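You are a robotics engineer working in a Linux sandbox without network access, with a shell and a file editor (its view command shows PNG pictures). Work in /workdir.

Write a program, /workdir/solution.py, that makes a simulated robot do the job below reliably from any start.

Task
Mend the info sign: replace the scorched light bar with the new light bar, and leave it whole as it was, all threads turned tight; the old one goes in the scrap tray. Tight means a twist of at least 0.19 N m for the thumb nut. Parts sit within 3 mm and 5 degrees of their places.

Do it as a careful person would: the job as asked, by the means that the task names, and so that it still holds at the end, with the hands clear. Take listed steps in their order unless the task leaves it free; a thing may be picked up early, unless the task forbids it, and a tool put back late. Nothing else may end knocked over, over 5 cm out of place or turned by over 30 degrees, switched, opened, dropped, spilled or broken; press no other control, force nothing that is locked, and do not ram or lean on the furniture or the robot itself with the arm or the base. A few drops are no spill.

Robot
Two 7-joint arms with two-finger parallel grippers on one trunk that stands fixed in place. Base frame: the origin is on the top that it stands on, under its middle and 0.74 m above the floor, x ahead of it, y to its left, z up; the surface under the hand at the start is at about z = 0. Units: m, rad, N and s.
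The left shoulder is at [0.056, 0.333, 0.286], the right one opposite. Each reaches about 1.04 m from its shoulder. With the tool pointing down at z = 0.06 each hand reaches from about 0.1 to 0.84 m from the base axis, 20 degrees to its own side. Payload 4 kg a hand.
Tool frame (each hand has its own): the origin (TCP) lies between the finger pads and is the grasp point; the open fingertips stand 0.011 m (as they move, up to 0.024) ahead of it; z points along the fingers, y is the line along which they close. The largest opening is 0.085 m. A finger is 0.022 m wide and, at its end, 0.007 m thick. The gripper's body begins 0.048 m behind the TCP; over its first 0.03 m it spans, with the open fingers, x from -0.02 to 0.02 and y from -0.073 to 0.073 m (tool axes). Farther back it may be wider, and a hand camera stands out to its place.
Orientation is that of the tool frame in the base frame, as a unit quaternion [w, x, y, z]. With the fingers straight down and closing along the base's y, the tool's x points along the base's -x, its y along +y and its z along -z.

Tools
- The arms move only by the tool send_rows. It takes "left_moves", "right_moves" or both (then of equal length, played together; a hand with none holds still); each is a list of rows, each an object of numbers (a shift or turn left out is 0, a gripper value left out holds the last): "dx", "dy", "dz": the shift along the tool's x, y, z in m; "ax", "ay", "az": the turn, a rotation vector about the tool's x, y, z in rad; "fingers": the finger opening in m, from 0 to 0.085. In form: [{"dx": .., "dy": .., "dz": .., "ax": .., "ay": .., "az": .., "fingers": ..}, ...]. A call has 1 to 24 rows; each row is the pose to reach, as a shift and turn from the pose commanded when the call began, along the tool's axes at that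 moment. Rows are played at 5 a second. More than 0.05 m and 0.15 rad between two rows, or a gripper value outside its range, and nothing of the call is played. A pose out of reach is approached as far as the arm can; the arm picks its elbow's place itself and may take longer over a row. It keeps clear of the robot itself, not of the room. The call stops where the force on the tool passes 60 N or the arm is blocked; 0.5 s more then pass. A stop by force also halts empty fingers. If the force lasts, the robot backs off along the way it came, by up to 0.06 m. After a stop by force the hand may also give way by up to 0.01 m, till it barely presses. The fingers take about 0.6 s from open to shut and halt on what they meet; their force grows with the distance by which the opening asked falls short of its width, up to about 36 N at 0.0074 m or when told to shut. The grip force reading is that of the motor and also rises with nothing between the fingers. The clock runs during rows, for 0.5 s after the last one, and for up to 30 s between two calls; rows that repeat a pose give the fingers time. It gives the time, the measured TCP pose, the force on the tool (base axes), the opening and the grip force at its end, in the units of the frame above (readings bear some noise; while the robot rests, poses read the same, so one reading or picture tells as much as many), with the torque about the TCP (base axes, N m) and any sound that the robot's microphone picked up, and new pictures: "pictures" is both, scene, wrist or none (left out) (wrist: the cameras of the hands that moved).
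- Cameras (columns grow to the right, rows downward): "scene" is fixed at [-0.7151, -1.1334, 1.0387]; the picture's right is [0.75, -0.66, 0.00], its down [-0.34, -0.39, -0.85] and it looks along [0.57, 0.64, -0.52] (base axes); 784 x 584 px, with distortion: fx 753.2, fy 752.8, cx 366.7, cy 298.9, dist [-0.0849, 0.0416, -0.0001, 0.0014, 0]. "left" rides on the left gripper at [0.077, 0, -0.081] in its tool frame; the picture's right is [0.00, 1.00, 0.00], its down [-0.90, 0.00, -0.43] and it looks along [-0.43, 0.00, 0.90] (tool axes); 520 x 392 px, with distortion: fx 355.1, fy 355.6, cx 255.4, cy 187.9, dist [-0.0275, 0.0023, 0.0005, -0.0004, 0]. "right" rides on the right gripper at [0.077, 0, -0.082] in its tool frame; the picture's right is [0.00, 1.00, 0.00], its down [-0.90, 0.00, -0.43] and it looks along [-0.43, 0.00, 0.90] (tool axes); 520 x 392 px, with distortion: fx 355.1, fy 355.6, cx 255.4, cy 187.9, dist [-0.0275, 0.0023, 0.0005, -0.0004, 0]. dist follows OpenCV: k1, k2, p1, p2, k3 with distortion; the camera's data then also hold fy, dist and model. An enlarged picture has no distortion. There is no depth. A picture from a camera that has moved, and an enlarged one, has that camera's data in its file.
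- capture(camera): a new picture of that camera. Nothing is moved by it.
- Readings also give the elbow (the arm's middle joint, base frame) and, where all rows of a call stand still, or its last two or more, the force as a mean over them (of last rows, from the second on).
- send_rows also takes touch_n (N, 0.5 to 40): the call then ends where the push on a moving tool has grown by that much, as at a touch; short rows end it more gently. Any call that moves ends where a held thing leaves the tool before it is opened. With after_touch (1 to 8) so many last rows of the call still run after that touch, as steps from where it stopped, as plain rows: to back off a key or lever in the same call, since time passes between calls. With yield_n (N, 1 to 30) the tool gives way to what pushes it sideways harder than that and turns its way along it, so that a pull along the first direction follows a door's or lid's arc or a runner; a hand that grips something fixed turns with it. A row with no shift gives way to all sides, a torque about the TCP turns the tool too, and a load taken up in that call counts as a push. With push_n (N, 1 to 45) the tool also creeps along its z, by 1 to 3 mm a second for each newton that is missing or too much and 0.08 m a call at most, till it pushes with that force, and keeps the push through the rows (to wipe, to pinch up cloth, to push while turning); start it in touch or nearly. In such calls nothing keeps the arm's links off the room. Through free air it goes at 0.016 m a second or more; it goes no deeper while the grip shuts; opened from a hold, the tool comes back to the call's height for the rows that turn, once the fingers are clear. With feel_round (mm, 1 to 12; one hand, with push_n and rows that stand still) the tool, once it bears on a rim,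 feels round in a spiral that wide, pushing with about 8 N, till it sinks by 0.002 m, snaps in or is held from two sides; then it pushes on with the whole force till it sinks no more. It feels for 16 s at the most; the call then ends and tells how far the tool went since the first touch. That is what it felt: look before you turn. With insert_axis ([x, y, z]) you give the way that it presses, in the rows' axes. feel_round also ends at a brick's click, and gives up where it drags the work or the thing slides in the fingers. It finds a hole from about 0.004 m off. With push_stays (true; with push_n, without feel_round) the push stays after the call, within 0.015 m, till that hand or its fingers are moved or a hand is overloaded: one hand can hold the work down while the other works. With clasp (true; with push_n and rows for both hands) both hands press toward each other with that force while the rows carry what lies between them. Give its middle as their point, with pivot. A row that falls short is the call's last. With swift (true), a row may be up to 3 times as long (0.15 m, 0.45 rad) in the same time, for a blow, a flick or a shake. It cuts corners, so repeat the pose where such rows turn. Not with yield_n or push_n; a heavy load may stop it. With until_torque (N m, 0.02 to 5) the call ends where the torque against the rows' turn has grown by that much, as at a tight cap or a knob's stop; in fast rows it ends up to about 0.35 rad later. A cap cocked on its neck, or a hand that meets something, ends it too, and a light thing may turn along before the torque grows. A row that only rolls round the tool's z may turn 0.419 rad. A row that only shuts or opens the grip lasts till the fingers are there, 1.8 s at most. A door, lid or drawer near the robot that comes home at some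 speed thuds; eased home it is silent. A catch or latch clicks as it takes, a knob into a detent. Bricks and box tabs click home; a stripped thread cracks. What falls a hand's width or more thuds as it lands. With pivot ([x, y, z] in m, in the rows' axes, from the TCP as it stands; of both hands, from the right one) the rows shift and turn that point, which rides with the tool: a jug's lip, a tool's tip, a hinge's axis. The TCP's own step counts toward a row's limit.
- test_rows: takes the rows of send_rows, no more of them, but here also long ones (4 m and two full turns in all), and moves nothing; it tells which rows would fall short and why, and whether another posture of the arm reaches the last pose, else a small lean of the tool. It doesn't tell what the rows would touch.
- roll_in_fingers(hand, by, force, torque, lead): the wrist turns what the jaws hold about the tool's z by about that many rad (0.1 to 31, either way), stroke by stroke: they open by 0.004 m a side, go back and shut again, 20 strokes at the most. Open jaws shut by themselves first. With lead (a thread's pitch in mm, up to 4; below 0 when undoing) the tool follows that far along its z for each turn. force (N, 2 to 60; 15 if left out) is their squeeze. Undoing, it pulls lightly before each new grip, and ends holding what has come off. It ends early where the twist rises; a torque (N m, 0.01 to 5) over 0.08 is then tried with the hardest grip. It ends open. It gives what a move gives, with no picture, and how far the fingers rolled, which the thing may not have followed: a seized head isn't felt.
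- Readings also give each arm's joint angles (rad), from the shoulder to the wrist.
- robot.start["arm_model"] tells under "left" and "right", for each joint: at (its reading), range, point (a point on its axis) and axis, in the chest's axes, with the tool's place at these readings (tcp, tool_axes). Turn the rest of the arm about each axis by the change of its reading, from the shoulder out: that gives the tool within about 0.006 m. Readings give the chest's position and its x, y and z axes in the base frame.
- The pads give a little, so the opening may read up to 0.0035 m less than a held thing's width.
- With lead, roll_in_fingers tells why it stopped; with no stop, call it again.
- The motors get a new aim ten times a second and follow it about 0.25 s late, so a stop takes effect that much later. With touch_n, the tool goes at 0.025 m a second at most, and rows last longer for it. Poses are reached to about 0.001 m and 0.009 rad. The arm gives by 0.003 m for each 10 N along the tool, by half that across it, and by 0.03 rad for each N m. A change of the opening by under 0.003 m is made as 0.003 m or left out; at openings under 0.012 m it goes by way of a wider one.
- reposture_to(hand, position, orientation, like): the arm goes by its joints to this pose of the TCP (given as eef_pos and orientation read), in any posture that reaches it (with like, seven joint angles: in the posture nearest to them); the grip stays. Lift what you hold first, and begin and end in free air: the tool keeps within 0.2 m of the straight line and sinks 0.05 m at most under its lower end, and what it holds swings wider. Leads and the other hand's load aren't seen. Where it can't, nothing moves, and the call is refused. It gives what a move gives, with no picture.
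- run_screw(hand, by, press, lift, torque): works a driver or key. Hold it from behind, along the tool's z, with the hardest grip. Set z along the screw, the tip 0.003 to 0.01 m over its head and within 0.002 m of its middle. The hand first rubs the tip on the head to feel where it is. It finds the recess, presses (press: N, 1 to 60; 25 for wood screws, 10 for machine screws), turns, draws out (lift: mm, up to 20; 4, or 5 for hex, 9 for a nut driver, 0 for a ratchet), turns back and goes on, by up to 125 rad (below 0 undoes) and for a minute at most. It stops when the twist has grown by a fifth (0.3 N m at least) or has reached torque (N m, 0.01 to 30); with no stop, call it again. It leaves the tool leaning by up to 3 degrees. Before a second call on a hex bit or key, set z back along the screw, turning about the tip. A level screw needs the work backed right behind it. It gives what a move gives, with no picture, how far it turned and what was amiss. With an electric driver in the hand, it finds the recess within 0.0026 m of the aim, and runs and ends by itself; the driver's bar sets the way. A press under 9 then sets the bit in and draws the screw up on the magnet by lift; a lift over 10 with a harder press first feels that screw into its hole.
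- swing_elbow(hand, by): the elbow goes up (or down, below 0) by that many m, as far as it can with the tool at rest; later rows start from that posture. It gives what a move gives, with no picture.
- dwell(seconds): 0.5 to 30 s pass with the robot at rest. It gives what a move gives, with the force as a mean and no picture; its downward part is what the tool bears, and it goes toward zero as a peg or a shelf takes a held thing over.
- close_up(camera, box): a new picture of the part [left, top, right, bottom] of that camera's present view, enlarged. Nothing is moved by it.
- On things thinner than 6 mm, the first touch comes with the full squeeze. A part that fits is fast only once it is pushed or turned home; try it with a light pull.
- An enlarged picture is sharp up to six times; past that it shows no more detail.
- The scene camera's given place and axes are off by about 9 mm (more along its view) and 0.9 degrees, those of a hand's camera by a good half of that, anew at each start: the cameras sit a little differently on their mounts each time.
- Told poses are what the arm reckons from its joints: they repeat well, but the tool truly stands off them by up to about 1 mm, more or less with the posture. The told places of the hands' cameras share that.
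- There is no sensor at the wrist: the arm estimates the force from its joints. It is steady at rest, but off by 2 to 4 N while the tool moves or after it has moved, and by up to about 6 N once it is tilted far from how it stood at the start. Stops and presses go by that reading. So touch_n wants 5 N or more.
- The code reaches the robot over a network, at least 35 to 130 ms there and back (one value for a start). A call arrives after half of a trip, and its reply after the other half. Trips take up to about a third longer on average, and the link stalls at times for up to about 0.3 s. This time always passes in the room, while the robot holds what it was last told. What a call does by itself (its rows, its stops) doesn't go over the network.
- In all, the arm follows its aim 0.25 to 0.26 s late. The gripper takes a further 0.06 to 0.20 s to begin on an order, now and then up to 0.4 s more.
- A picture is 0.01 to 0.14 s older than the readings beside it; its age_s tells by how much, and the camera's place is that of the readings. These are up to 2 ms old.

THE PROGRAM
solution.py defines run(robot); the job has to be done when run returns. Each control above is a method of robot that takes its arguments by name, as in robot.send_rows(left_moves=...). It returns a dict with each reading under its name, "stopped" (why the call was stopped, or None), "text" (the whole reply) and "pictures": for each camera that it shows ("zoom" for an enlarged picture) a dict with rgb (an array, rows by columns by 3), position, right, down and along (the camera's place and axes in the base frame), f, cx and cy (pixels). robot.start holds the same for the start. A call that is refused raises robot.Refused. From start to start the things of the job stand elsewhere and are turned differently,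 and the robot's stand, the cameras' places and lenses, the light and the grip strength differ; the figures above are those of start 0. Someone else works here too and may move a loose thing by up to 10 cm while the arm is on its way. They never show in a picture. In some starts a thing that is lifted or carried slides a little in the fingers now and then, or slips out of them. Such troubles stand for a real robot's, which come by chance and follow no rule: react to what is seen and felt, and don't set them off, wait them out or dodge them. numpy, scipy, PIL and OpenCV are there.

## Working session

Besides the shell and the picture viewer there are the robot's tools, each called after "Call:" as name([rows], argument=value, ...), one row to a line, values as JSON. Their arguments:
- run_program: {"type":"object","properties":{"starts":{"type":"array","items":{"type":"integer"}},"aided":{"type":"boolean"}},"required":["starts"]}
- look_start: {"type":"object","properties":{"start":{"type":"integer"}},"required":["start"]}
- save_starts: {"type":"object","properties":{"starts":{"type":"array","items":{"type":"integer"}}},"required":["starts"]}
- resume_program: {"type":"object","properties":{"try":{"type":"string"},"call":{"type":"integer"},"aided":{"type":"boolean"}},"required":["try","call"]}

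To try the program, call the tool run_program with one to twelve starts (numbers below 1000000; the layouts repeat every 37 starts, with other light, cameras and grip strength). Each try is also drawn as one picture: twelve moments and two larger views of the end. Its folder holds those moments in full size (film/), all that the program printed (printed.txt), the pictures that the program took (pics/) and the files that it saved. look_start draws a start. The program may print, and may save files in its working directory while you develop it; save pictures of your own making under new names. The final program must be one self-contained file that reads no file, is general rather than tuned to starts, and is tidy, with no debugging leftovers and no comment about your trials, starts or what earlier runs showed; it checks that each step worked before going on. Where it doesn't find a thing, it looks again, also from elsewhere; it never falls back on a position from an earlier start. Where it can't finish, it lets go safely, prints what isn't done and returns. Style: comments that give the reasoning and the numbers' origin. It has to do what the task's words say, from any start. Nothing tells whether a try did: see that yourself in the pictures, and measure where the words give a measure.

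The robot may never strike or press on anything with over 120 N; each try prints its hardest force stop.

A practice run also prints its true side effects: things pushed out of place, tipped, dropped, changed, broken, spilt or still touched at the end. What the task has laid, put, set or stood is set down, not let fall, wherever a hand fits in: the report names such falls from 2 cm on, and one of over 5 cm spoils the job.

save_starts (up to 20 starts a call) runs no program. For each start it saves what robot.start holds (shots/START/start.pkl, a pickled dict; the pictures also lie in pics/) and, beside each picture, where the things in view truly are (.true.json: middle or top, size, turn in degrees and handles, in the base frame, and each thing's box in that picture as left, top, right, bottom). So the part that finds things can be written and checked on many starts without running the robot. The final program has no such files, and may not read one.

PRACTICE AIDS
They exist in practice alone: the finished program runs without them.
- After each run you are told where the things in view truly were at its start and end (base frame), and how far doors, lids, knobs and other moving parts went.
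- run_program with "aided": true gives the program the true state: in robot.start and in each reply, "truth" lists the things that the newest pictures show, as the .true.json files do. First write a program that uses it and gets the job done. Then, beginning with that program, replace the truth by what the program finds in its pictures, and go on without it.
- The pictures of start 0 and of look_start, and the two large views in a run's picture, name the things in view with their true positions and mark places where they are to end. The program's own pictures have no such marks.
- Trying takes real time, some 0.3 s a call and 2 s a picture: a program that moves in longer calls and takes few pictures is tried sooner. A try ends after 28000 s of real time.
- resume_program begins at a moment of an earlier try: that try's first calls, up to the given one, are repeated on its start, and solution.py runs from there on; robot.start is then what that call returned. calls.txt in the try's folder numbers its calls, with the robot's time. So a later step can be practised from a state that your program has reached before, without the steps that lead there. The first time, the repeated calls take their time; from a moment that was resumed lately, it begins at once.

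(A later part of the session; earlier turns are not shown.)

```bash
cd /workdir; sed -n 520,860p src/e_job.py
```

```text
            if staged + 0.5 < cost:
                self.pick(arm, part, hold)
                self.put_down(arm, spot)
                cost, *choice = self.choose(part, goals, 0, arms, care)
        if not np.isfinite(cost):
            raise Trouble(f"no hand can bring the {part.name} to its place")
        return choice

    # ---- handling

    def close_in(self, arm, part, hold):
        """Looks at a part on the way down to it, and closes the fingers on it."""
        self.use(arm)
        arm.travel(raised(part.pose @ hold, HOVER))
        views = [arm.look()]
        if part.inside is not None:
            self.measure(self.sign, views)
            part.rest = part.pose[2, 3]
        self.measure(part, views)
        if not np.isfinite(arm.strain(part.pose @ hold, part.gape, lifts=(0, NEAR))[0]):
            raise Trouble(f"the {part.name} is out of the {arm.name} hand's reach")
        arm.slide(raised(part.pose @ hold, NEAR))
        self.measure(part, [arm.look()] + (views if part.rest is None else []))    # two views tell the height
        arm.grip(part.gape)
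        arm.approach(part.pose @ hold)
        arm.grip(0)
        if abs(arm.opening - part.width) > 0.003:
            part.lost = True
            raise Trouble(f"the fingers didn't close on the {part.name}")

    def lift(self, arm, part):
        """Draws a part out of whatever guides it. If it is caught, it is put back and not forced."""
        start = arm.pose
        arm.load, arm.hold = part, inverse(start) @ part.pose
        part.inside = part.rest = None
        arm.slide(raised(start, part.entry + 0.008), touch_n=8)
        if arm.pose[2, 3] - start[2, 3] < part.entry:
            arm.slide(start)
            arm.load, part.lost = None, True
            raise Trouble(f"the {part.name} is caught on something")

    def pick(self, arm, part, hold):
        """Takes a part up by one of its grasps."""
        self.close_in(arm, part, hold)
        self.lift(arm, part)

    def check_hold(self, arm, view):
        """Measures how the load lies in the fingers: it can slide and turn between the pads."""
        part = arm.load
        if not len(part.shape.edges):
            return
        # The pads fix it best along the line on which they close, and least across and round that.
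        axes = abs(arm.hold[:3, :3].T).round()
        spread = np.r_[axes @ (3 * MM, 1.5 * MM, 1.5 * MM), axes @ (0.5 * DEG, 1.5 * DEG, 0.5 * DEG)]
        others = self.things(part)
        found = fit(Thing(part.shape, part.pose), [view], spread, others=others)
        if found.support < 0.75:
            sinks, tilts = ([0], [0]) if part.shape is NUT else ((0, 0.005), range(-24, 25, 8))
            slips = [motion((x, 0, z), (0, tilt * DEG, 0))
                     for x in (-0.008, 0, 0.008) for z in sinks for tilt in tilts]
            slid = max((fit(Thing(part.shape, arm.pose @ slip @ arm.hold), [view], 3 * spread, others=others)
                        for slip in slips), key=merit)
            if slid.support > found.support + 0.15:    # among so many fits, one is a little better by chance
                found = slid
        if found.support < 0.5:
            part.lost = True
            raise Trouble(f"the {part.name} can't be made out in the fingers")
        part.pose, arm.hold = found.pose, inverse(arm.pose) @ found.pose

    def lower(self, arm, place, base=None):
        """Carries the load to a place, given in the frame of the sign or tray if that is its base,
        and lowers it until it touches. Returns how far over the place it then is."""
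        part = arm.load
        entry = part.entry if base is self.sign else 0.0

        def goal():
            return base.pose @ place if base else place

        def tool(height):
            return raised(goal(), height) @ inverse(arm.hold)

        def look():
            view = arm.look()
            self.check_hold(arm, view)
            if base:
                self.measure(base, [view], hampered=True)

        arm.travel(tool(max(CRUISE - goal()[2, 3], 0.045)))
        if not part.lost:    # if it isn't known how it hangs, it is felt down all the way
            look()
            arm.approach(tool(entry + 0.012))
            look()
        if entry:
            # The arm ignores corrections under 1 mm unless they come with a longer step.
            for height in (0.008, 0.006, 0.004, 0.002):
                arm.slide(tool(entry + height))
        # Short rows and a force just over the reading's error make for the gentlest touch.
        if not arm.slide(raised(arm.pose, goal()[2, 3] - part.pose[2, 3] - 0.015), 0.002, touch_n=6):
            raise Trouble(f"the {part.name} found nothing to stand on")
        return part.pose[2, 3] - goal()[2, 3]

    def ease_in(self, arm):
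        """Gets a load that rests on an edge down into its seat: by a light push, which is enough on
        a chamfer, and else by feeling round as far as the cameras may be off."""
        part = arm.load
        for options in ({}, {"feel_round": 2}, None):
            if (inverse(self.sign.pose) @ part.pose)[2, 3] - part.seat[2, 3] < SEATED:
                return
            if options is None:
                raise Trouble(f"the {part.name} didn't go into its place")
            arm.send([{}] * 3, push_n=8, **options)

    def let_go(self, arm, gape):
        """Opens the fingers and draws back; returns two views of what was left behind."""
        arm.load = None
        arm.grip(gape)
        arm.settle()
        arm.slide(raised(arm.pose, NEAR))
        arm.grip(OPEN)
        views = [arm.look()]
        arm.slide(raised(arm.pose, HOVER - NEAR))
        return views + [arm.look()]

    def put_down(self, arm, place, base=None):
        """Sets the load down and sees that it lies there. A spot where it touches early is given up."""
        part = arm.load
        if self.lower(arm, place, base) > 0.005 and not part.lost:
            self.bench &= length(BENCH.xy - part.pose[:2, 3]) > 0.05
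            raise Trouble(f"something lies under the {part.name}")
        part.rest = place[2, 3]
        self.measure(part, self.let_go(arm, part.gape))

    def park_load(self, arm):
        """Sets down what a hand holds at the handiest free place."""
        part = arm.load
        spots, costs = self.spots(part)
        if part.shape is NUT:
            spots = spots[:, None] @ [level(0, 0, 0, yaw) for yaw in np.arange(8) * np.pi / 4]
            spots, costs = spots.reshape(-1, 4, 4), costs.repeat(8)
        tools = spots @ inverse(arm.hold)
        strains = arm.strain(tools, part.gape, self.things(part), (SHORTFALL, NEAR, HOVER))
        costs = costs + strains + 0.1 * arm.effort(tools)
        if not np.isfinite(costs).any():
            raise Trouble(f"there is no room to set the {part.name} down")
        self.put_down(arm, spots[np.argmin(costs)])

    def choose_spot(self, part):
        """The arm, grasp and place with which to lay a part aside. To save room the face may go on
        the frame, so the frame's place has to suit that too."""
        spots, costs = self.spots(part)
        stacked = np.array([level(0, 0, RAIL_TOP, yaw) for yaw in (0, np.pi)])
        if part is self.frame and len(spots):
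            strains = self.strains(self.face, spots[:, None] @ stacked, self.arms)
            strains += self.strains(self.face, self.face.pose, self.arms)
            costs += np.minimum(strains.min((0, 2)).reshape(-1, 2).min(1), 3)
        elif part is self.face:
            spots, costs = np.r_[spots, relevel(self.frame.pose, 0) @ stacked], np.r_[costs, 0, 0]
        cost, *choice = self.choose(part, spots, costs)
        if not np.isfinite(cost):
            raise Trouble(f"there is no room to lay the {part.name} aside")
        return choice

    def take_out(self, part):
        """Lays a part aside, unless it already lies safely there."""
        if part.inside is not None or part.rest is None:
            arm, hold, spot = self.choose_spot(part)
            self.pick(arm, part, hold)
            self.put_down(arm, spot)

    def turn_nut(self, nut):
        """Brings a nut a quarter turn nearer to upright, or first to a place where that can be done."""
        nut.lost = True
        for block, release in stand_ins(nut):
            spots, costs = self.spots(block)
            cost, arm, hold, goal = self.choose(block, spots @ release, costs)
            if np.isfinite(cost):
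                self.pick(arm, block, hold)
                self.lower(arm, goal)
                self.let_go(arm, block.gape)
                nut.pose = block.pose
                return
        raise Trouble("no hand gets at the nut as it lies")

    def turn_bar(self, bar):
        """Brings a bar a quarter turn nearer to upright by passing it from hand to hand."""
        bar.lost = True
        rod = rod_for(bar)
        meetings = {arm: np.array([level(*MEETING, yaw) @ rolled_over(ROD, -np.pi / 4)])
                    for arm, yaw in zip(self.arms, (np.pi, 0))}
        giver = min(self.arms, key=lambda arm: self.choose(rod, meetings[arm], arms=[arm])[0])
        _, hold, meeting = self.choose_or_stage(rod, meetings[giver], [giver])
        self.pick(giver, rod, hold)
        giver.travel(meeting @ hold)
        self.park_load(self.hand_over(giver, rod))
        bar.pose = rod.pose

    def hand_over(self, giver, rod):
        """The other hand takes a rod by its far end, at right angles to the giver. Returns the arm
        that then holds it; the empty one draws back."""
        taker, turned = giver.other, rod.pose @ rolled_over(ROD, np.pi / 2)
        end = -0.05 * np.sign(inverse(giver.hold)[0, 3])
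        tools = np.array([turned @ grasp(end, 0, 0.002, yaw) for yaw in (0, np.pi)])
        tool, back = tools[np.argmin(taker.effort(tools))], motion((0, 0, -HOVER))
        taker.grip(2 * ROD)
        taker.travel(tool @ back)
        try:
            taker.approach(tool)
            taker.grip(0)
            if abs(taker.opening - ROD) < 0.003:
                giver.load, taker.load, taker.hold = None, rod, inverse(taker.pose) @ turned
        finally:
            empty = giver if taker.load else taker
            empty.grip(2 * ROD)
            empty.slide(empty.pose @ back)
            empty.rest()
        return empty.other

    def is_hemmed_in(self, part):
        """Whether a loose nut or bar lies so that no hand can take it."""
        if part.inside is not None or part in (self.frame, self.face):
            return False
        ways = [part]
        if tilt_of(part.pose) > TUMBLED:
            ways = [block for block, _ in stand_ins(part)] if part.shape is NUT else [rod_for(part)]
        return not any(np.isfinite(self.strains(way, way.pose, self.arms)).any() for way in ways)

    def draw_out(self, part):
        """Presses on a part with the closed fingers, and draws it 4 cm along the way that opens widest."""
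        others, edges = self.things(part), part.shape.edges
        body = apply(part.pose, edges[:, [0, 1, 5]] * (1, 1, 0.5))
        way = max(np.c_[circle(0.04)[::3], np.zeros(25)], key=lambda way: min(
            self.room.gaps(body + share * way, others).min() / share for share in np.linspace(0.2, 1, 5)))
        x, y, z = body.mean(0) + 0.1 * way    # the fingers stand a little to the open side
        arm, tool = self.handiest([grasp(x, y, z + ROD / 2, yaw, tilt * DEG) for tilt in (0, -20, 20)
                                   for yaw in np.arange(12) * np.pi / 6], 0, others, (0, NEAR, HOVER))
        if not arm:
            raise Trouble(f"no hand gets at the {part.name} as it lies")
        part.lost = True
        self.use(arm)
        arm.travel(raised(tool, HOVER))
        arm.grip(0)
        if arm.slide(raised(tool, -0.005), 0.002, touch_n=6):
            arm.slide(shifted(arm.pose, way), 0.003, push_n=8)
            arm.settle()
        arm.rise()

    def is_near_slot(self, bar):
        """Whether all of a bar lies in the housing and between the good bars."""
        corners = apply(inverse(self.sign.pose @ bar.seat) @ bar.pose, bar.shape.corners())
        return np.all(abs(corners) < (0.125, 0.04, RIM_Z))

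    def reach_in(self, x, y, opening):
        """Lowers fingers that close across the slots into the open housing, to 1 mm over its cradles.
        Returns their arm, or None if they don't get there."""
        holds = np.array([grasp(x, y, SLOT_Z + CRADLE_TOP + MM, yaw) for yaw in (0, np.pi)])
        arm, tool = self.handiest(self.sign.pose @ holds, opening, lifts=(0, HOVER))
        if not arm:
            return None
        hold = inverse(self.sign.pose) @ tool
        self.look_at_seat(arm, tool)
        arm.grip(opening)
        tool = self.sign.pose @ hold
        deepest = raised(tool, finger_reach(opening) - finger_reach(0))    # the tips sink as they close
        if arm.slide(deepest, 0.002, touch_n=6) or arm.pose[2, 3] - deepest[2, 3] > 0.002:
            return None
        arm.slide(tool)
        return arm

    def dredge(self, bar):
        """Feels for a bar between the good ones and lays it on the bench; returns whether it was there.
        A wide grasp takes one that lies on the cradles. One in a lane beside them leaves no room for
        a finger, so it is pushed along until its other end stands out beyond the good bars."""
        push = 0.016    # more would run it onto the contact strips
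        for side, end in [(0, 0), *itertools.product((1, -1), repeat=2)]:
            y = bar.seat[1, 3] + side * LANE
            if end:
                arm = self.reach_in(-end * BEYOND_BARS, y, 0)
                if not arm:
                    continue
                arm.slide(shifted(arm.pose, end * push * self.sign.pose[:3, 0]), 0.002, touch_n=6)
            arm = self.reach_in(end * BEYOND_BARS, y, 0.05)    # the fingers' backs just clear the good bars
            if not arm:
                continue
            arm.grip(0)
            if arm.opening > 0.7 * ROD:
                bar.pose = self.sign.pose @ level(end * push, y, SLOT_Z)
                rod = rod_for(bar)
                bar.lost = rod.lost = True
                self.lift(arm, rod)
                self.park_load(arm)
                bar.pose = rod.pose
                return True
        return False

    def in_tray(self, part):
        """Whether all of a part lies between the tray's walls and under its rim."""
        corners = apply(inverse(self.tray.pose) @ part.pose, part.shape.corners())
        return np.all(abs(corners) < (0.118, 0.053, TRAY_TOP))

    def scrap(self):
        """Lays the scorched bar on the floor of the tray."""
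        bar = self.old_bar
        if not self.in_tray(bar):
            places = np.array([level(0, 0, TRAY_FLOOR, yaw) for yaw in (0, np.pi)])
            self.measure(self.tray, self.look_at(self.tray.pose[:3, 3], 0.2))
            arm, hold, goal = self.choose_or_stage(bar, self.tray.pose @ places)
            self.pick(arm, bar, hold)
            self.put_down(arm, inverse(self.tray.pose) @ goal, self.tray)
            self.measure(self.tray, [arm.look()])
            if not self.in_tray(bar):
                raise Trouble("the scorched bar isn't in the tray")

    def look_at_seat(self, arm, tool):
        """Measures the sign from the posture in which a part will be fitted: the arm's own error
        is then the same both times."""
        self.use(arm)
        arm.travel(raised(tool, HOVER))
        views = [arm.look()]
        self.measure(self.sign, views)
        arm.slide(raised(tool, NEAR))
        self.measure(self.sign, views + [arm.look()])

    def fit_in(self, part):
        """Puts a part in its seat, if it isn't there yet, and checks how it sits."""
        if part.inside is None:
            seats = [part.seat] + [part.seat @ level(0, 0, 0, np.pi)] * (part.shape is NEW_BAR)
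            arm, hold, goal = self.choose_or_stage(part, self.sign.pose @ np.array(seats), care=4)
            seat = inverse(self.sign.pose) @ goal
            self.look_at_seat(arm, goal @ hold)
            self.pick(arm, part, hold)
            self.lower(arm, seat, self.sign)
            self.ease_in(arm)
            views = self.let_go(arm, part.gape)
        else:
            # One view shows both the part and the sign, so the arm's own error drops out.
            seat, part.rest, views = part.inside, None, self.look_at(part.pose[:3, 3], 0.15)
        part.inside = None
        self.measure(self.sign, views)
        self.measure(part, views)
        inside = inverse(self.sign.pose) @ part.pose
        if not lies_at(part.shape, inside, seat):
```

```bash
cd /workdir; sed -n 860,1143p src/e_job.py
```

```text
        if not lies_at(part.shape, inside, seat):
            raise Trouble(f"the {part.name} doesn't sit in its seat")
        part.inside = relevel(inside, seat[2, 3])

    # ---- the nuts

    def best_strokes(self, nut, sign_pose):
        """The cost of the best way to turn a nut: its arm, and the yaws between which the hand rolls.
        Strokes are 4 rad long, or down to 1 rad where the camera would swing into something."""
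        options, place = [], apply(sign_pose @ nut.seat, nut.grasps[0][:3, 3])
        for arm in self.arms:
            yaws = arm.bearing(place) + np.sort(arm.side * np.arange(0.5, 5.8, 0.1))
            strain = arm.strain([pointing_down(*place, yaw) for yaw in yaws], nut.gape, lifts=(0, HOVER))
            for steps in (40, 32, 24, 16, 10):
                for first in range(len(yaws) - steps):
                    off_middle = abs(2 * first + steps - len(yaws))
                    cost = strain[first:first + steps + 1].max() + 40 / steps + 0.002 * off_middle
                    options.append((cost, arm, yaws[first], yaws[first + steps]))
        return min(options, key=lambda option: option[0])

    def plan_strokes(self, nut):
        cost, *strokes = self.best_strokes(nut, self.sign.pose)
        if not np.isfinite(cost):
            raise Trouble("no hand has room to turn the nut")
        return strokes

    def choose_berth(self):
        """The sign stays where it is, unless a nut stands so near to the robot that no hand turns it
        well. Then it is drawn aside by half of the 5 cm that anything may be moved."""
        def cost(pose):
            return max(self.best_strokes(nut, pose)[0] for nut in self.nuts)

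        def is_free(pose):
            foot = apply(pose, HOUSING.edges[:, :3] * (1, 1, 0) + 0.01 * UP)
            return self.room.gaps(foot, (self.tray, self.new_bar)).min() > 0.005

        if cost(self.sign.pose) < 2.2:    # comfortable strokes of 2 rad, or long ones with some strain
            return self.sign.pose
        aside = [shifted(self.sign.pose, (*shift, 0)) for shift in circle(0.025)[:-1:9]]
        return min([self.sign.pose, *filter(is_free, aside)], key=cost)

    def draw_sign(self, goal, slack):
        """Draws the closed sign over the bench by the face's stem, until it is near enough to a goal."""
        def way():
            return (goal - self.sign.pose)[:3, 3] * (1, 1, 0)

        if length(way()) < slack:
            return
        cost, arm, hold, _ = self.choose(self.face, [shifted(self.face.pose, way())])
        if not np.isfinite(cost):
            raise Trouble("no hand can draw the sign along")
        self.close_in(arm, self.face, hold)
        start, end, arm.pressed = arm.pose, shifted(arm.pose, way()), True
        for _ in range(4):    # the drag holds the hand back by up to 1 cm, which further pulls make up
            if length((end - arm.pose)[:2, 3]) > 0.0015:
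                arm.slide(end, 0.003)
        self.move_sign(shifted(self.sign.pose, (arm.pose - start)[:3, 3]))
        self.measure(self.sign, self.let_go(arm, self.face.gape))
        if length(way()) > slack:
            raise Trouble("the sign hasn't followed the hand")

    def make_room(self):
        """Brings the sign to its berth, and keeps a place free for the frame."""
        self.draw_sign(self.berth, 0.01)
        self.lay_by = Thing(FRAME, self.choose_spot(self.frame)[2])

    def put_sign_back(self):
        """Undoes what the work has shifted the sign by. A longer way was someone else's doing."""
        if length((self.home - self.sign.pose)[:2, 3]) < 0.05:
            self.draw_sign(self.home, 0.004)

    def hold_at(self, nut, yaw):
        """The upright grasp of a nut with which the hand has a given yaw."""
        return inverse(nut.pose) @ level(*nut.pose[:3, 3], yaw) @ nut.grasps[0]

    def regrip(self, arm, nut, back):
        """Lets go of the nut, rolls back, and takes it again."""
        rows = roll(back)
        arm.send([{"fingers": nut.gape}] + rows + [rows[-1], {**rows[-1], "fingers": 0.0}])
        if abs(arm.opening - nut.width) > 0.003:
            nut.inside, nut.lost = None, True
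            raise Trouble("the nut is no longer on its stud")

    def is_loose(self, arm):
        """A pull of 2.5 mm takes about 8 N from the arm's give if the thread still holds."""
        before = arm.force[2]
        arm.send([{"dz": -0.0025}] * 2)
        if before - arm.force[2] < 3.5:
            return True
        arm.send([{"dz": 0.0025}])
        return False

    def unscrew(self, nut):
        """Turns a nut off stroke by stroke, rising with its thread, and sets it down."""
        if nut.inside is None:
            return self.take_out(nut)
        arm, low, high = self.plan_strokes(nut)
        sweep = high - low
        left = PITCH * THREAD_TURNS - (nut.inside - nut.seat)[2, 3]    # the way to the thread's end
        self.close_in(arm, nut, self.hold_at(nut, low))
        while left > -4 * PITCH:    # the fingers may slip on it for a while, but not for four turns
            rise = PITCH * sweep / (2 * np.pi)
            arm.send(roll(-sweep, -np.clip(left, 0, rise)))
            left -= rise
            nut.inside = raised(nut.seat, PITCH * THREAD_TURNS - max(left, 0))
            hold = inverse(arm.pose) @ self.sign.pose @ nut.inside
            if left < 0 and self.is_loose(arm):
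                nut.pose = arm.pose @ hold
                self.lift(arm, nut)
                return self.park_load(arm)
            self.regrip(arm, nut, sweep)
        nut.lost = True
        raise Trouble("the nut doesn't come off")

    def start_thread(self, arm, nut, low, high):
        """Sets a nut on its stud and turns it by one stroke under a light push. It may have slid in
        the fingers, so its height doesn't tell whether it only stands on the stud's tip; a pull does."""
        def takes():
            arm.send(roll(high - low), push_n=6)
            arm.settle()
            return not self.is_loose(arm)

        seats = self.sign.pose @ nut.seat @ np.array([level(0, 0, 0, yaw) for yaw in np.arange(8) * np.pi / 4])
        _, hold, _ = self.choose_or_stage(nut, seats, [arm])
        self.pick(arm, nut, hold)
        yaw = high - yaw_of(hold @ inverse(nut.grasps[0])) - yaw_of(self.sign.pose)
        self.lower(arm, nut.seat @ level(0, 0, 0, yaw), self.sign)
        if not takes():
            arm.send(roll(low - high))
            arm.send([{}] * 3, push_n=5, feel_round=3)
            if not takes():
                raise Trouble("the nut's thread hasn't taken")
        arm.load, nut.inside = None, raised(nut.seat, PITCH * (THREAD_TURNS - (high - low) / (2 * np.pi)))
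        self.move_sign(self.sign.pose)
        arm.grip(nut.gape)
        arm.slide(nut.pose @ self.hold_at(nut, low))

    def twist_borne(self, arm, nut, back):
        """Rolls back, takes the nut, and turns it on until the fingers slip. They twist hardest as
        they climb off one of its twelve flats, so the turn spans more than one flat. The joints'
        friction offsets the readings, so these are compared with those of a free roll."""
        def readings(count, step):
            for _ in range(count):
                arm.send([{"az": step}])
                yield arm.torque[2]

        arm.send([{"fingers": nut.gape}] + roll(-back))
        free = list(readings(4, 0.06))
        arm.grip(0)
        return np.mean(sorted(readings(8, 0.09))[-2:]) - np.mean(free)

    def run_down(self, arm, nut, low, high):
        """Turns a nut down its thread until it is tight, and returns the twist that it bore. Fingers
        that are whirling when the nut lands can jam on it, so they go slowly from 1 rad before that."""
        def rolled():
            """How far the hand is from the beginning of its stroke."""
            return wrap((high + low) / 2 - yaw_of(arm.pose @ inverse(nut.grasps[0]))) + (high - low) / 2

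        left = 2 * np.pi * (nut.inside - nut.seat)[2, 3] / PITCH    # in rad
        while left > -2 * np.pi * 3:    # it may have sat higher than it looked, but not by three turns
            self.regrip(arm, nut, -rolled())
            sweep, step = (high - low, ROLL_STEP) if left > high - low + 1 else (min(high - low, 2.3), 0.1)
            room = max(arm.pose[2, 3] - (self.sign.pose @ nut.seat @ nut.grasps[0])[2, 3], 0)
            # The joints' friction reads as up to 0.3 N m, and the fingers slip at about 0.6 N m.
            stopped = arm.send(roll(sweep, min(PITCH * sweep / (2 * np.pi), room), step), until_torque=0.4)
            left -= rolled()
            if stopped or left < 0:
                twist = self.twist_borne(arm, nut, rolled())
                if twist > TIGHT:
                    return twist
                left -= rolled()
        raise Trouble("the nut doesn't get tight")

    def screw_on(self, nut):
        """Screws a nut tight and sees that it sits. One that an earlier try has left on its stud is
        turned on if it is nearly down; if not, it may be cocked, and is taken off first."""
        arm, low, high = self.plan_strokes(nut)
        if nut.inside is not None and (nut.inside - nut.seat)[2, 3] > SEATED:
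            self.unscrew(nut)
        if nut.inside is None:
            self.start_thread(arm, nut, low, high)
        else:
            self.close_in(arm, nut, self.hold_at(nut, high))
        nut.lost = True    # until it is seen to bear on the frame
        twist = self.run_down(arm, nut, low, high)
        nut.inside = nut.seat
        views = self.let_go(arm, nut.gape)
        self.measure(self.sign, views)
        found = self.refit(nut, views, LYING * (1, 1, 5, 1, 1, 1), nut.pose)
        if found.support < 0.6 or not lies_at(NUT, found.pose, nut.pose):
            raise Trouble("the nut doesn't bear on the frame")
        nut.lost = False
        print(f"A thumb nut is tight: it bore {twist:.2f} N m.")

    # ---- the whole

    def free_hands(self):
        """Sets down what is held. Empty fingers open only a little until they are clear of things."""
        for arm in self.arms:
            if arm.load:
                self.park_load(arm)
            elif arm.opening < OPEN - 0.005:
                arm.grip(min(arm.opening + 0.008, OPEN))
                arm.rise()
                arm.grip(OPEN)

    def recover(self, part):
        """Finds a part if it is lost, and sets it upright in the open. In the tray the scorched bar
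        may lie as it fell."""
        for _ in range(TRIES):
            was_lost = part.lost
            if was_lost:
                self.find(part)
            if part is self.old_bar and self.in_tray(part):
                return
            if was_lost and self.is_hemmed_in(part):
                self.draw_out(part)
            elif tilt_of(part.pose) > TUMBLED:
                (self.turn_nut if part.shape is NUT else self.turn_bar)(part)
            else:
                return
        raise Trouble(f"the {part.name} can't be set upright")

    def take_stock(self):
        """Brings about the state from which a step begins: hands empty, all things found and upright."""
        if self.sign.lost:
            self.find_sign()
        if self.tray.lost:
            self.find(self.tray)
        self.free_hands()
        for part in self.parts:
            self.recover(part)

    def carry_out(self, step):
        """Tries a step until it works or the tries are used up; returns whether it worked."""
        for _ in range(TRIES):
            try:
                if step != self.get_bearings:
                    self.take_stock()
                step()
                return True
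            except SETBACKS as setback:
                print(f"Setback: {setback}.")
        return False

    def withdraw(self):
        for arm in self.arms:
            arm.rest()

    def give_up(self):
        for step in (self.free_hands, self.withdraw):
            try:
                step()
            except SETBACKS as setback:
                print(f"While giving up: {setback}.")

    def steps(self):
        """The steps in their order, each with the words by which it is reported if it is left undone."""
        do = functools.partial
        return [("find the things", self.get_bearings),
                ("make room for the work", self.make_room),
                *[("take off a thumb nut", do(self.unscrew, nut)) for nut in self.nuts],
                ("take off the frame", do(self.take_out, self.frame)),
                ("take out the face", do(self.take_out, self.face)),
                ("find the scorched bar", self.tell_bars_apart),
                ("put the scorched bar in the tray", self.scrap),
                ("fit the new bar", do(self.fit_in, self.new_bar)),
                *[("check a good bar", do(self.fit_in, bar)) for bar in self.good_bars],
                ("fit the face", do(self.fit_in, self.face)),
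                ("fit the frame", do(self.fit_in, self.frame)),
                *[("screw a thumb nut tight", do(self.screw_on, nut)) for nut in self.nuts],
                ("put the sign back where it stood", self.put_sign_back),
                ("clear the hands", self.withdraw)]


def run(robot):
    job = Job(robot)
    steps = job.steps()
    for index, (_, step) in enumerate(steps):
        if not job.carry_out(step):
            job.give_up()
            print("Not done: " + "; ".join(name for name, _ in steps[index:]) + ".")
            return
    print("The sign is mended.")
```

```bash
cd /workdir; cat src/d_arm.py; cat dev/exp_hem.py; cat dev/build.py
```

```text
# ---------------------------------------------------------------- the arms
# Lengths and limits are those of the robot's arm model. The right arm mirrors the left one.

SHOULDER = np.array([0.06, 0.33, 0.286])
UPPER_ARM, FOREARM, HAND = 0.4208, 0.3144, 0.3095
CRANK = 0.012           # the upper arm lies this far beside the shoulder and the forearm
JOINT_ENDS = np.array([3.054, 2.199, 3.054, 2.531, 3.054, 2.042, 3.054])
OPEN = 0.085            # the largest opening
CRUISE = 0.085          # things are carried this high: the sign with its nuts stands 0.061 high
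DIP = 0.017             # how far a swing by the joints may sink under that, which leaves 7 mm
SHORTFALL = 0.004       # fingers that touch something this near to their aim still get a grip
ROLL_STEP = 0.41        # the most that a row may roll round the tool's z
ROW_KEYS = ("dx", "dy", "dz", "ax", "ay", "az")


class Trouble(Exception):
    """Something went otherwise than planned. The step is looked at afresh and tried again."""


# Reckoning on a blank picture or an empty choice fails with one of the other two. That too must end
# in another try or in letting go safely.
SETBACKS = (Trouble, ValueError, cv2.error)


def pointing_down(x, y, z, yaw, tilt=0.0):
    """A tool pose whose camera looks along `yaw`. A tilt above zero leans the wrist that way too,
    which lifts the camera."""
    return level(x, y, z, yaw) @ motion(turn=(0, np.pi + tilt, 0))


def aimed_at(point, height, yaw, tilt):
    """The tool pose, at a height, whose camera has a point in the middle of its picture."""
    tool = pointing_down(0, 0, height, yaw, tilt)
    eye, ray = apply(tool, (0.077, 0, -0.082)), tool[:3, :3] @ (-0.43, 0, 0.90)    # as it is mounted
    return shifted(tool, point - eye - ray * (point[2] - eye[2]) / ray[2])


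def turns(axis, angles):
    return Rotation.from_rotvec(np.outer(angles, np.eye(3)[axis])).as_matrix()


def gap_to_line(points, start, end):
    way = end - start
    share = np.sum((points - start) * way, -1) / np.sum(way * way, -1)
    return length(points - start - np.clip(share, 0, 1)[..., None] * way)


def hand_balls(opening):
    """Balls (x, y, z in the tool's frame, radius) that stand for fingers, knuckles, wrist, camera."""
    tip = finger_reach(opening) - 0.004
    half = [(x, opening / 2 + 0.004, tip, 0.004) for x in (-0.007, 0.007)]
    half += [(0, opening / 2 + 0.006, tip - 0.025, 0.011), (0, 0.03 + 0.27 * opening, -0.062, 0.024)]
    wrist = [(0, 0, -back, 0.05) for back in (0.11, 0.17, 0.24, HAND)]
    return np.r_[half, np.multiply(half, (1, -1, 1, 1)), wrist, [(0.08, 0, -0.095, 0.035)]]


class Room:
    """What the arms keep clear of, besides each other."""

    # The arms' columns, and the foot and pole of the mast between them: two ends and a radius. The
    # robot itself keeps a wider berth round the upper part of a column.
    POSTS = [(SHOULDER * (1, side, low), SHOULDER * (1, side, 1), radius)
             for side in (1, -1) for low, radius in ((0, 0.055), (0.5, 0.078))] + [
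        (np.zeros(3), 0.09 * UP, 0.07), (0.09 * UP, np.array([-0.15, 0, 0.9]), 0.04)]

    def __init__(self):
        self.leaflet = None

    def lowest_flight(self):
        """Until it is known where the leaflet stands, everything passes over its top."""
        return CRUISE - DIP if self.leaflet else SHEET_TOP + 0.04

    def gaps(self, points, things=()):
        """The distance from each point to the posts, the leaflet and some things on the bench."""
        gaps = np.min([gap_to_line(points, *ends) - radius for *ends, radius in self.POSTS], 0)
        if self.leaflet:
            x, y, z = np.moveaxis(apply(inverse(self.leaflet.pose), points), -1, 0)
            before = (z * SHEET_LEAN - y * SHEET_TOP) / np.hypot(SHEET_LEAN, SHEET_TOP)
            outside = np.max([abs(x) - SHEET_WIDTH / 2, before, y - SHEET_FOOT, z - SHEET_TOP], 0)
            gaps = np.minimum(gaps, outside - 0.01)
        low = points[..., 2] < 0.15
        for thing in things:
            gaps[low] = np.minimum(gaps[low], thing.gaps(points[low]))
        return gaps


class Arm:
    """One arm with its hand and camera. The robot keeps an arm clear of itself but not of the room,
    so postures are worked out here and checked before they are asked for."""

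    def __init__(self, robot, name, room):
        self.robot, self.name, self.room = robot, name, room
        self.side = 1 if name == "left" else -1
        self.mirror = np.diag([1.0, self.side, 1.0, 1.0])
        self.shoulder = SHOULDER * (1, self.side, 1)
        self.camera, self.other = Camera(), None
        self.resting = self.postures(pointing_down(0.2, self.side * 0.62, 0.45, -self.side * np.pi / 2))[0]
        self.load, self.hold = None, None    # the part in the fingers, and its pose in the tool's frame
        self.shunned = []                    # poses that it failed to get to
        self.pressed = False                 # whether a push or drag has taken its aim off the tool
        self.read(robot.start)

    def read(self, reply):
        w, x, y, z = reply[self.name + "_orientation"]
        self.pose = motion(reply[self.name + "_eef_pos"], Rotation.from_quat([x, y, z, w]).as_rotvec())
        self.joints = np.array(reply[self.name + "_joint angles"])
        self.force = np.array(reply[self.name + "_contact_force"])
        self.torque = np.array(reply[self.name + "_wrist_torque"])
        self.opening = reply[self.name + "_grip_width"]
        if self.load:
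            self.load.pose = self.pose @ self.hold

    def bearing(self, point):
        """The direction in which a point lies from the shoulder."""
        x, y = point[:2] - self.shoulder[:2]
        return np.arctan2(y, x)

    # ---- reckoning

    def postures(self, tools):
        """Joint angles that reach some tool poses with the elbow straight up."""
        tools = self.mirror @ np.reshape(tools, (-1, 4, 4)) @ self.mirror
        out = tools[:, :3, 3] - HAND * tools[:, :3, 2] - SHOULDER
        bearing = np.arctan2(out[:, 1], out[:, 0])
        bend = np.arccos(np.clip((length(out) ** 2 - UPPER_ARM ** 2 - FOREARM ** 2)
                                 / (2 * UPPER_ARM * FOREARM), -1, 1))
        lean = (np.arctan2(length(out[:, :2]), out[:, 2])
                - np.arctan2(FOREARM * np.sin(bend), UPPER_ARM + FOREARM * np.cos(bend)))
        wrist = turns(1, -lean - bend) @ turns(2, -bearing) @ tools[:, :3, :3]
        sign = np.where(wrist[:, 0, 2] < 0, -1, 1)    # of two ways, the one that rolls the forearm less
        return np.c_[-bearing, lean, 0 * lean, bend,
                     np.arctan2(sign * wrist[:, 1, 2], sign * wrist[:, 0, 2]),
                     sign * np.arccos(np.clip(wrist[:, 2, 2], -1, 1)),
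                     np.arctan2(-sign * wrist[:, 2, 1], sign * wrist[:, 2, 0])]

    def chain(self, joints):
        """Elbows, wrists and tool poses at some joint angles."""
        q = np.reshape(joints, (-1, 7)).T
        upper = turns(2, -q[0]) @ turns(1, q[1])
        fore = upper @ turns(2, q[2]) @ turns(1, q[3])
        elbows = SHOULDER + upper @ (0, CRANK, UPPER_ARM)
        wrists = elbows + fore @ (0, -CRANK, FOREARM)
        tools = np.tile(np.eye(4), (len(elbows), 1, 1))
        tools[:, :3, :3] = fore @ turns(2, q[4]) @ turns(1, q[5]) @ turns(2, q[6] - np.pi)
        tools[:, :3, 3] = wrists + HAND * tools[:, :3, 2]
        return elbows @ self.mirror[:3, :3], wrists @ self.mirror[:3, :3], self.mirror @ tools @ self.mirror

    def clearance(self, joints, balls, other_joints, things=(), floor=-np.inf):
        """For each posture, the least gap between anything else and the forearm or balls that ride
        with the tool."""
        elbows, wrists, tools = self.chain(joints)
        points = np.einsum("nij,mj->nmi", tools[:, :3, :3], balls[:, :3]) + tools[:, None, :3, 3]
        own = np.minimum(gap_to_line(points, self.shoulder, elbows[:, None]) - 0.05, points[..., 2] - floor)
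        points = np.concatenate([points, np.linspace(elbows, wrists, 5, axis=1)], 1)
        elbow, wrist, tool = (place[0] for place in self.other.chain(other_joints))
        limbs = [(self.other.shoulder, elbow, 0.075), (elbow, wrist, 0.06), (wrist, tool[:3, 3], 0.12)]
        gaps = np.min([self.room.gaps(points, things)]
                      + [gap_to_line(points, *ends) - radius for *ends, radius in limbs], 0)
        return np.minimum(np.min(own - balls[:, 3], 1), np.min(gaps - np.r_[balls[:, 3], [0.045] * 5], 1))

    def strain(self, tools, opening, things=(), lifts=(0,)):
        """How awkward it is to be at each tool pose and at some heights straight over it: 0 for
        comfortable, about 1 at a joint's end or next to an obstacle, infinite for impossible.
        Comfort means 0.35 rad and 2 cm to spare; the last 0.06 rad are left for corrections."""
        tools, balls = np.reshape(tools, (-1, 4, 4)), hand_balls(opening)
        total, first = np.zeros(len(tools)), self.postures(tools)
        floor = np.where(balls[:, 3] > 0.02, 0, -np.inf)    # only the fingers come close to the bench
        for lift in lifts:
            able = np.flatnonzero(np.isfinite(total))
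            if not len(able):
                break
            joints = self.postures(raised(tools[able], lift))
            spare = np.minimum(np.min(JOINT_ENDS - abs(joints), 1), (joints[:, 3] - 0.15) / 2)
            spare[np.max(abs(joints - first[able]), 1) > 1.2] = 0    # the wrist would have to flip
            gap = np.full(len(able), -1.0)
            if np.any(spare > 0.06):
                gap[spare > 0.06] = self.clearance(joints[spare > 0.06], balls, self.other.resting, things, floor)
            cost = (np.maximum(1 - spare / 0.35, 0) ** 2 + np.maximum(1 - gap / 0.02, 0) ** 2
                    + 0.5 * np.maximum(1 - abs(joints[:, 5]) / 0.35, 0) ** 2)    # a straight wrist
            total[able] = np.maximum(total[able], np.where(gap > 0, cost, np.inf))
        for pose in self.shunned:
            total += 2 * (length(tools[:, :2, 3] - pose[:2, 3]) < 0.05) * (tools[:, :3, 0] @ pose[:3, 0] > 0.9)
        return total

    def effort(self, tools):
        """The longest way that a joint has to go to each tool pose, in rad."""
        return np.max(abs(self.postures(tools) - self.joints), 1)

    def route(self, goal):
        """The shortest clear chain of postures to a pose, by up to two stops in the open."""
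        stops = [self.joints, self.postures(goal)[0]]
        for near, far, swing, reach, height in itertools.product(
                stops[:2], stops[:2], (0, -0.35, 0.35), (0.32, 0.5), (0.14, 0.22, 0.33, 0.48)):
            ahead = self.postures(pointing_down(*self.shoulder[:2] + (reach, 0), height, 0))[0]
            stops.append(np.r_[near[0] + swing, ahead[1:6], far[6]])
        over_ends = self.postures([raised(end, height) for end in (self.pose, goal) for height in (0.08, 0.2)])
        stops += [joints for joints in over_ends if np.all(abs(joints) < JOINT_ENDS - 0.05) and joints[3] > 0.2]
        balls, floor = hand_balls(self.opening), self.room.lowest_flight()
        if self.load:
            corners = apply(self.hold, self.load.shape.corners())
            balls = np.r_[balls, np.c_[corners, np.zeros(len(corners))]]

        def least_gap(joints):
            return self.clearance(joints, balls, self.other.joints, floor=floor).min()

        enough = min(0.01, least_gap(stops[:2]) - 0.003)
        clear = functools.cache(lambda a, b: least_gap(np.linspace(stops[a], stops[b], 40)) > enough)

        def distance(way):
            return sum(length(stops[a] - stops[b]) for a, b in zip(way, way[1:]))

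        for count in range(3):
            ways = [(0, *between, 1) for between in itertools.permutations(range(2, len(stops)), count)]
            for way in sorted(ways, key=distance):
                if all(map(clear, way, way[1:])):
                    return [stops[index] for index in way]
        self.fail(goal, "finds no clear way")

    # ---- moving

    def command(self, call, **arguments):
        """Makes a call that moves this arm, and returns why it was stopped or refused, if it was."""
        try:
            reply = call(**arguments)
        except self.robot.Refused as refusal:
            return str(refusal)
        self.read(reply)
        if self.load and self.opening < self.load.width - 0.005:    # the pads give by 3.5 mm at most
            part, self.load = self.load, None
            part.lost = True
            raise Trouble(f"the {part.name} slipped out of the fingers")
        return reply["stopped"]

    def send(self, rows, **options):
        self.pressed |= "push_n" in options
        return self.command(self.robot.send_rows, **{self.name + "_moves": rows}, **options)

    def reposture(self, tool, joints):
        """Goes by the joints to a tool pose, in the posture nearest to the given one."""
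        self.pressed = False
        x, y, z, w = Rotation.from_matrix(tool[:3, :3]).as_quat().tolist()
        return self.command(self.robot.reposture_to, hand=self.name, position=tool[:3, 3].tolist(),
                            orientation=[w, x, y, z], like=joints.tolist())

    def settle(self):
        """A push leaves the aim some mm beside the tool, and rows count from the aim. Going to where
        the tool already is brings the two together."""
        if self.pressed:
            self.reposture(self.pose, self.joints)

    def grip(self, opening):
        """Opens or shuts the fingers. A stop by force halts them, and must not pass for a hold."""
        if abs(opening - self.opening) > 0.002 and self.send([{"fingers": float(opening)}]):
            raise Trouble(f"the {self.name} hand's fingers were stopped")

    def slide(self, goal, step=0.04, **options):
        """Goes straight to a pose. Returns True if a touch or a stop ended the move before that.
        The rows keep under the robot's limits: 0.05 m and 0.15 rad each, and 24 to a call."""
        while True:
            way = step_between(self.pose, goal)
            count = int(max(length(way[:3]) / step, length(way[3:]) / 0.13)) + 1
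            rows = [dict(zip(ROW_KEYS, (way * k / count).tolist())) for k in range(1, min(count, 24) + 1)]
            if self.send(rows, **options):
                return True
            if count <= 24:
                if not self.pressed:
                    self.check_arrival(goal)
                return False

    def check_arrival(self, goal):
        """Rows that fall short aren't reported as a stop. The limits are some five times the
        arm's usual miss."""
        miss = step_between(self.pose, goal)
        if length(miss[:3]) > 0.006 or length(miss[3:]) > 0.05:
            self.fail(goal, "fell short of its aim")

    def fail(self, goal, how):
        """Notes a pose that wasn't reached, so that the next try prefers another."""
        self.shunned.append(goal)
        raise Trouble(f"the {self.name} arm {how}")

    def approach(self, goal, step=0.04):
        """Goes straight to a pose, slowly enough to stop at anything that is in the way. The force
        that counts as a touch is twice the error of its reading."""
        if self.slide(goal, step, touch_n=8) and length(self.pose[:3, 3] - goal[:3, 3]) > SHORTFALL:
            self.fail(goal, "met something on its way")

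    def lowest_point(self):
        balls = hand_balls(self.opening)
        lowest = np.min(apply(self.pose, balls[:, :3])[:, 2] - balls[:, 3])
        if self.load:
            lowest = min(lowest, apply(self.load.pose, self.load.shape.corners())[:, 2].min())
        return lowest

    def rise(self):
        """Goes straight up until the hand and its load are clear of all that lies on the bench."""
        lacking = self.room.lowest_flight() + DIP - self.lowest_point()
        if lacking > 0.005:
            self.slide(raised(self.pose, lacking))

    def travel(self, goal):
        """Goes to a pose in the open, and arrives with the elbow up."""
        self.rise()
        if abs(self.joints[2]) > 0.3:    # long rolls swing the elbow out, and the way back would dip
            self.command(self.robot.swing_elbow, hand=self.name, by=0.3)
        stops = self.route(goal)
        for start, end in zip(stops, stops[1:]):
            # Wide swings are made in parts, or the tool would stray too far from the straight line.
            count = int(np.max(abs(end - start) / (1.2, 1.2, 2.5, 2.5, 1.5, 0.8, 2.5))) + 1
            for joints in np.linspace(start, end, count + 1)[1:]:
                if self.reposture(self.chain(joints)[2][0], joints):
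                    self.fail(goal, "couldn't go its way")
        self.check_arrival(goal)

    def rest(self):
        """Waits high up on its own side, where it is out of the other arm's way."""
        goal = self.chain(np.r_[self.resting[:6], np.clip(self.joints[6], -2, 2)])[2][0]
        if length(self.pose[:3, 3] - goal[:3, 3]) > 0.02:
            self.travel(goal)

    def look(self):
        picture = self.robot.capture(camera=self.name)["pictures"][self.name]
        return View(picture, self.camera, self.pose, self.opening)


def roll(angle, sink=0.0, step=ROLL_STEP):
    """Rows that roll the tool round its z, while it goes `sink` along it."""
    count = int(abs(angle) / step) + 1
    return [{"az": float(angle * k / count), "dz": float(sink * k / count)} for k in range(1, count + 1)]
# shove a bar or nut against the leaflet or the housing, and try to get it back
rng = _S['rng']
def attempt(f, n=3):
    for _ in range(n):
        try: job.take_stock(); f(); return True
        except SETBACKS as e: _say('EXPTROUBLE', e); print('  trouble', e)
    return False
def shove(part, walls, half, roll):
    if roll:
        job.turn_bar(part); job.find(part); part.lost = True; load = rod_for(part); half = 0.0075
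    else: load = part
    places = np.array([w @ level(0, -half - 0.001, 0) for w in walls])
    starts = np.array([p @ level(0, -0.04, 0, yaw) for p in places for yaw in (0, np.pi)])
    def push_tools(p): return [p @ grasp(0, -0.04 - half - 0.018, 0.004, yaw) for yaw in (0, np.pi)]
    def cost(p):
        t = np.array(push_tools(p)); t2 = shifted(t, 0.04 * p[:3, 1])
        free = job.room.gaps(np.r_[apply(p @ level(0, -0.04, 0), load.shape.corners()), apply(p @ level(0, -0.02, 0), load.shape.corners())], job.things(part)).min() > 0.005
        return min((a.strain(t, 0, job.things(part), (0, HOVER)) + a.strain(t2, 0, (), (0, HOVER))).min() for a in job.arms) if free else np.inf
    c, arm, hold, goal = job.choose(load, starts, np.repeat([cost(p) for p in places], 2))
    if not np.isfinite(c): print('  no place'); return False
    place = places[np.argmin([length((p @ level(0, -0.04, 0) - goal)[:3, 3]) for p in places])]
    job.pick(arm, load, hold); job.put_down(arm, goal)
    t = np.array(push_tools(place)); t2 = shifted(t, 0.04 * place[:3, 1])
    arm, tool = min(((a, u) for a in job.arms for u in range(2)), key=lambda k: (k[0].strain(t[k[1]], 0, job.things(part), (0, HOVER)) + k[0].strain(t2[k[1]], 0, (), (0, HOVER)))[0]); tool = t[tool]
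    job.use(arm); arm.travel(raised(tool, HOVER)); arm.grip(0); arm.approach(tool)
    arm.slide(shifted(tool, 0.050 * place[:3, 1]), 0.004, touch_n=6); arm.slide(shifted(arm.pose, -0.01 * place[:3, 1])); arm.rise()
    part.pose, part.lost = place, True
    return True
def take(part):
    arm, hold, spot = job.choose_spot(part); job.pick(arm, part, hold); job.put_down(arm, spot)
leaf = [job.room.leaflet.pose @ level(x, 0, 0) for x in (-0.1, -0.05, 0, 0.05, 0.1)]
leaf = [relevel(p, 0) for p in leaf]
wall = [relevel(job.sign.pose, 0) @ level(0, 0, 0, yaw) @ level(0, -0.085, 0) for yaw in (0, np.pi)]
kind = rng.integers(3)
for name, part, walls, half, roll in [('nut at leaflet', job.nuts[0], leaf, 0.0125, False), [('bar at leaflet', job.new_bar, leaf, 0.009, False), ('side bar at leaflet', job.new_bar, leaf, 0.009, True), ('bar at wall', job.new_bar, wall, 0.009, False)][kind]]:
    try:
        job.take_stock(); ok = shove(part, walls, half, roll)
    except SETBACKS as e: print(name, 'setup failed', e); continue
    if ok: _say('SHOVED', name); print(name, 'recovered' if attempt(lambda: take(part)) else 'NOT recovered')
"build.py final | dev [until] | resume RUN STEP [until]"
import sys,glob,pickle,base64,zlib,re
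src=''.join(open(f).read() for f in sorted(glob.glob('/workdir/src/*.py')))
mode=sys.argv[1]; R={}
if mode=='dev' and len(sys.argv)>2: R['until']=int(sys.argv[2])
if mode=='resume':
    run,k=sys.argv[2],int(sys.argv[3]); call=int(re.search(r'^ *(\d+) .*#### step %d '%k,open(f'/workdir/runs/{run}/log.txt').read(),re.M)[1])
    R=dict(k=k,call=call,state=pickle.load(open(f'/workdir/runs/{run}/state_{k}.pkl','rb'))); print('resume',run,'call',call)
    if len(sys.argv)>4: R['until']=int(sys.argv[4])
if mode=='drops':
    R['multi']=[]
    for f in sorted(glob.glob(f'/workdir/runs/{sys.argv[2]}*/drop_*.pkl')):
        d=pickle.load(open(f,'rb')); call=d['near'][-1]; m=re.search(r'^ *%d +([\d.]+) (DROP.*)'%call,open(f.rsplit('/',1)[0]+'/log.txt').read(),re.M)
        R['multi'].append((float(m[1]),dict(k=8,call=call,state=d['state'],until=int(sys.argv[3]) if len(sys.argv)>3 else 8))); print(f.split('/')[-2],call,m[1],m[2])
import os
if os.environ.get('EXP'): R['exp']=open(os.environ['EXP']).read()
if os.environ.get('SLIPS'): R['slips']=eval(os.environ['SLIPS'])
for key in ('AT','SEED'):
    if os.environ.get(key): R[key.lower()]=int(os.environ[key])
if mode!='final':
    src+="\nimport pickle,base64,zlib\n_RESUME=pickle.loads(zlib.decompress(base64.b64decode(%r)))\n"%base64.b64encode(zlib.compress(pickle.dumps(R)))+open('/workdir/dev/hooks.py').read()
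open('/workdir/solution.py','w').write(src); compile(src,'solution.py','exec'); print(len(src.split('\n')),'lines')
```

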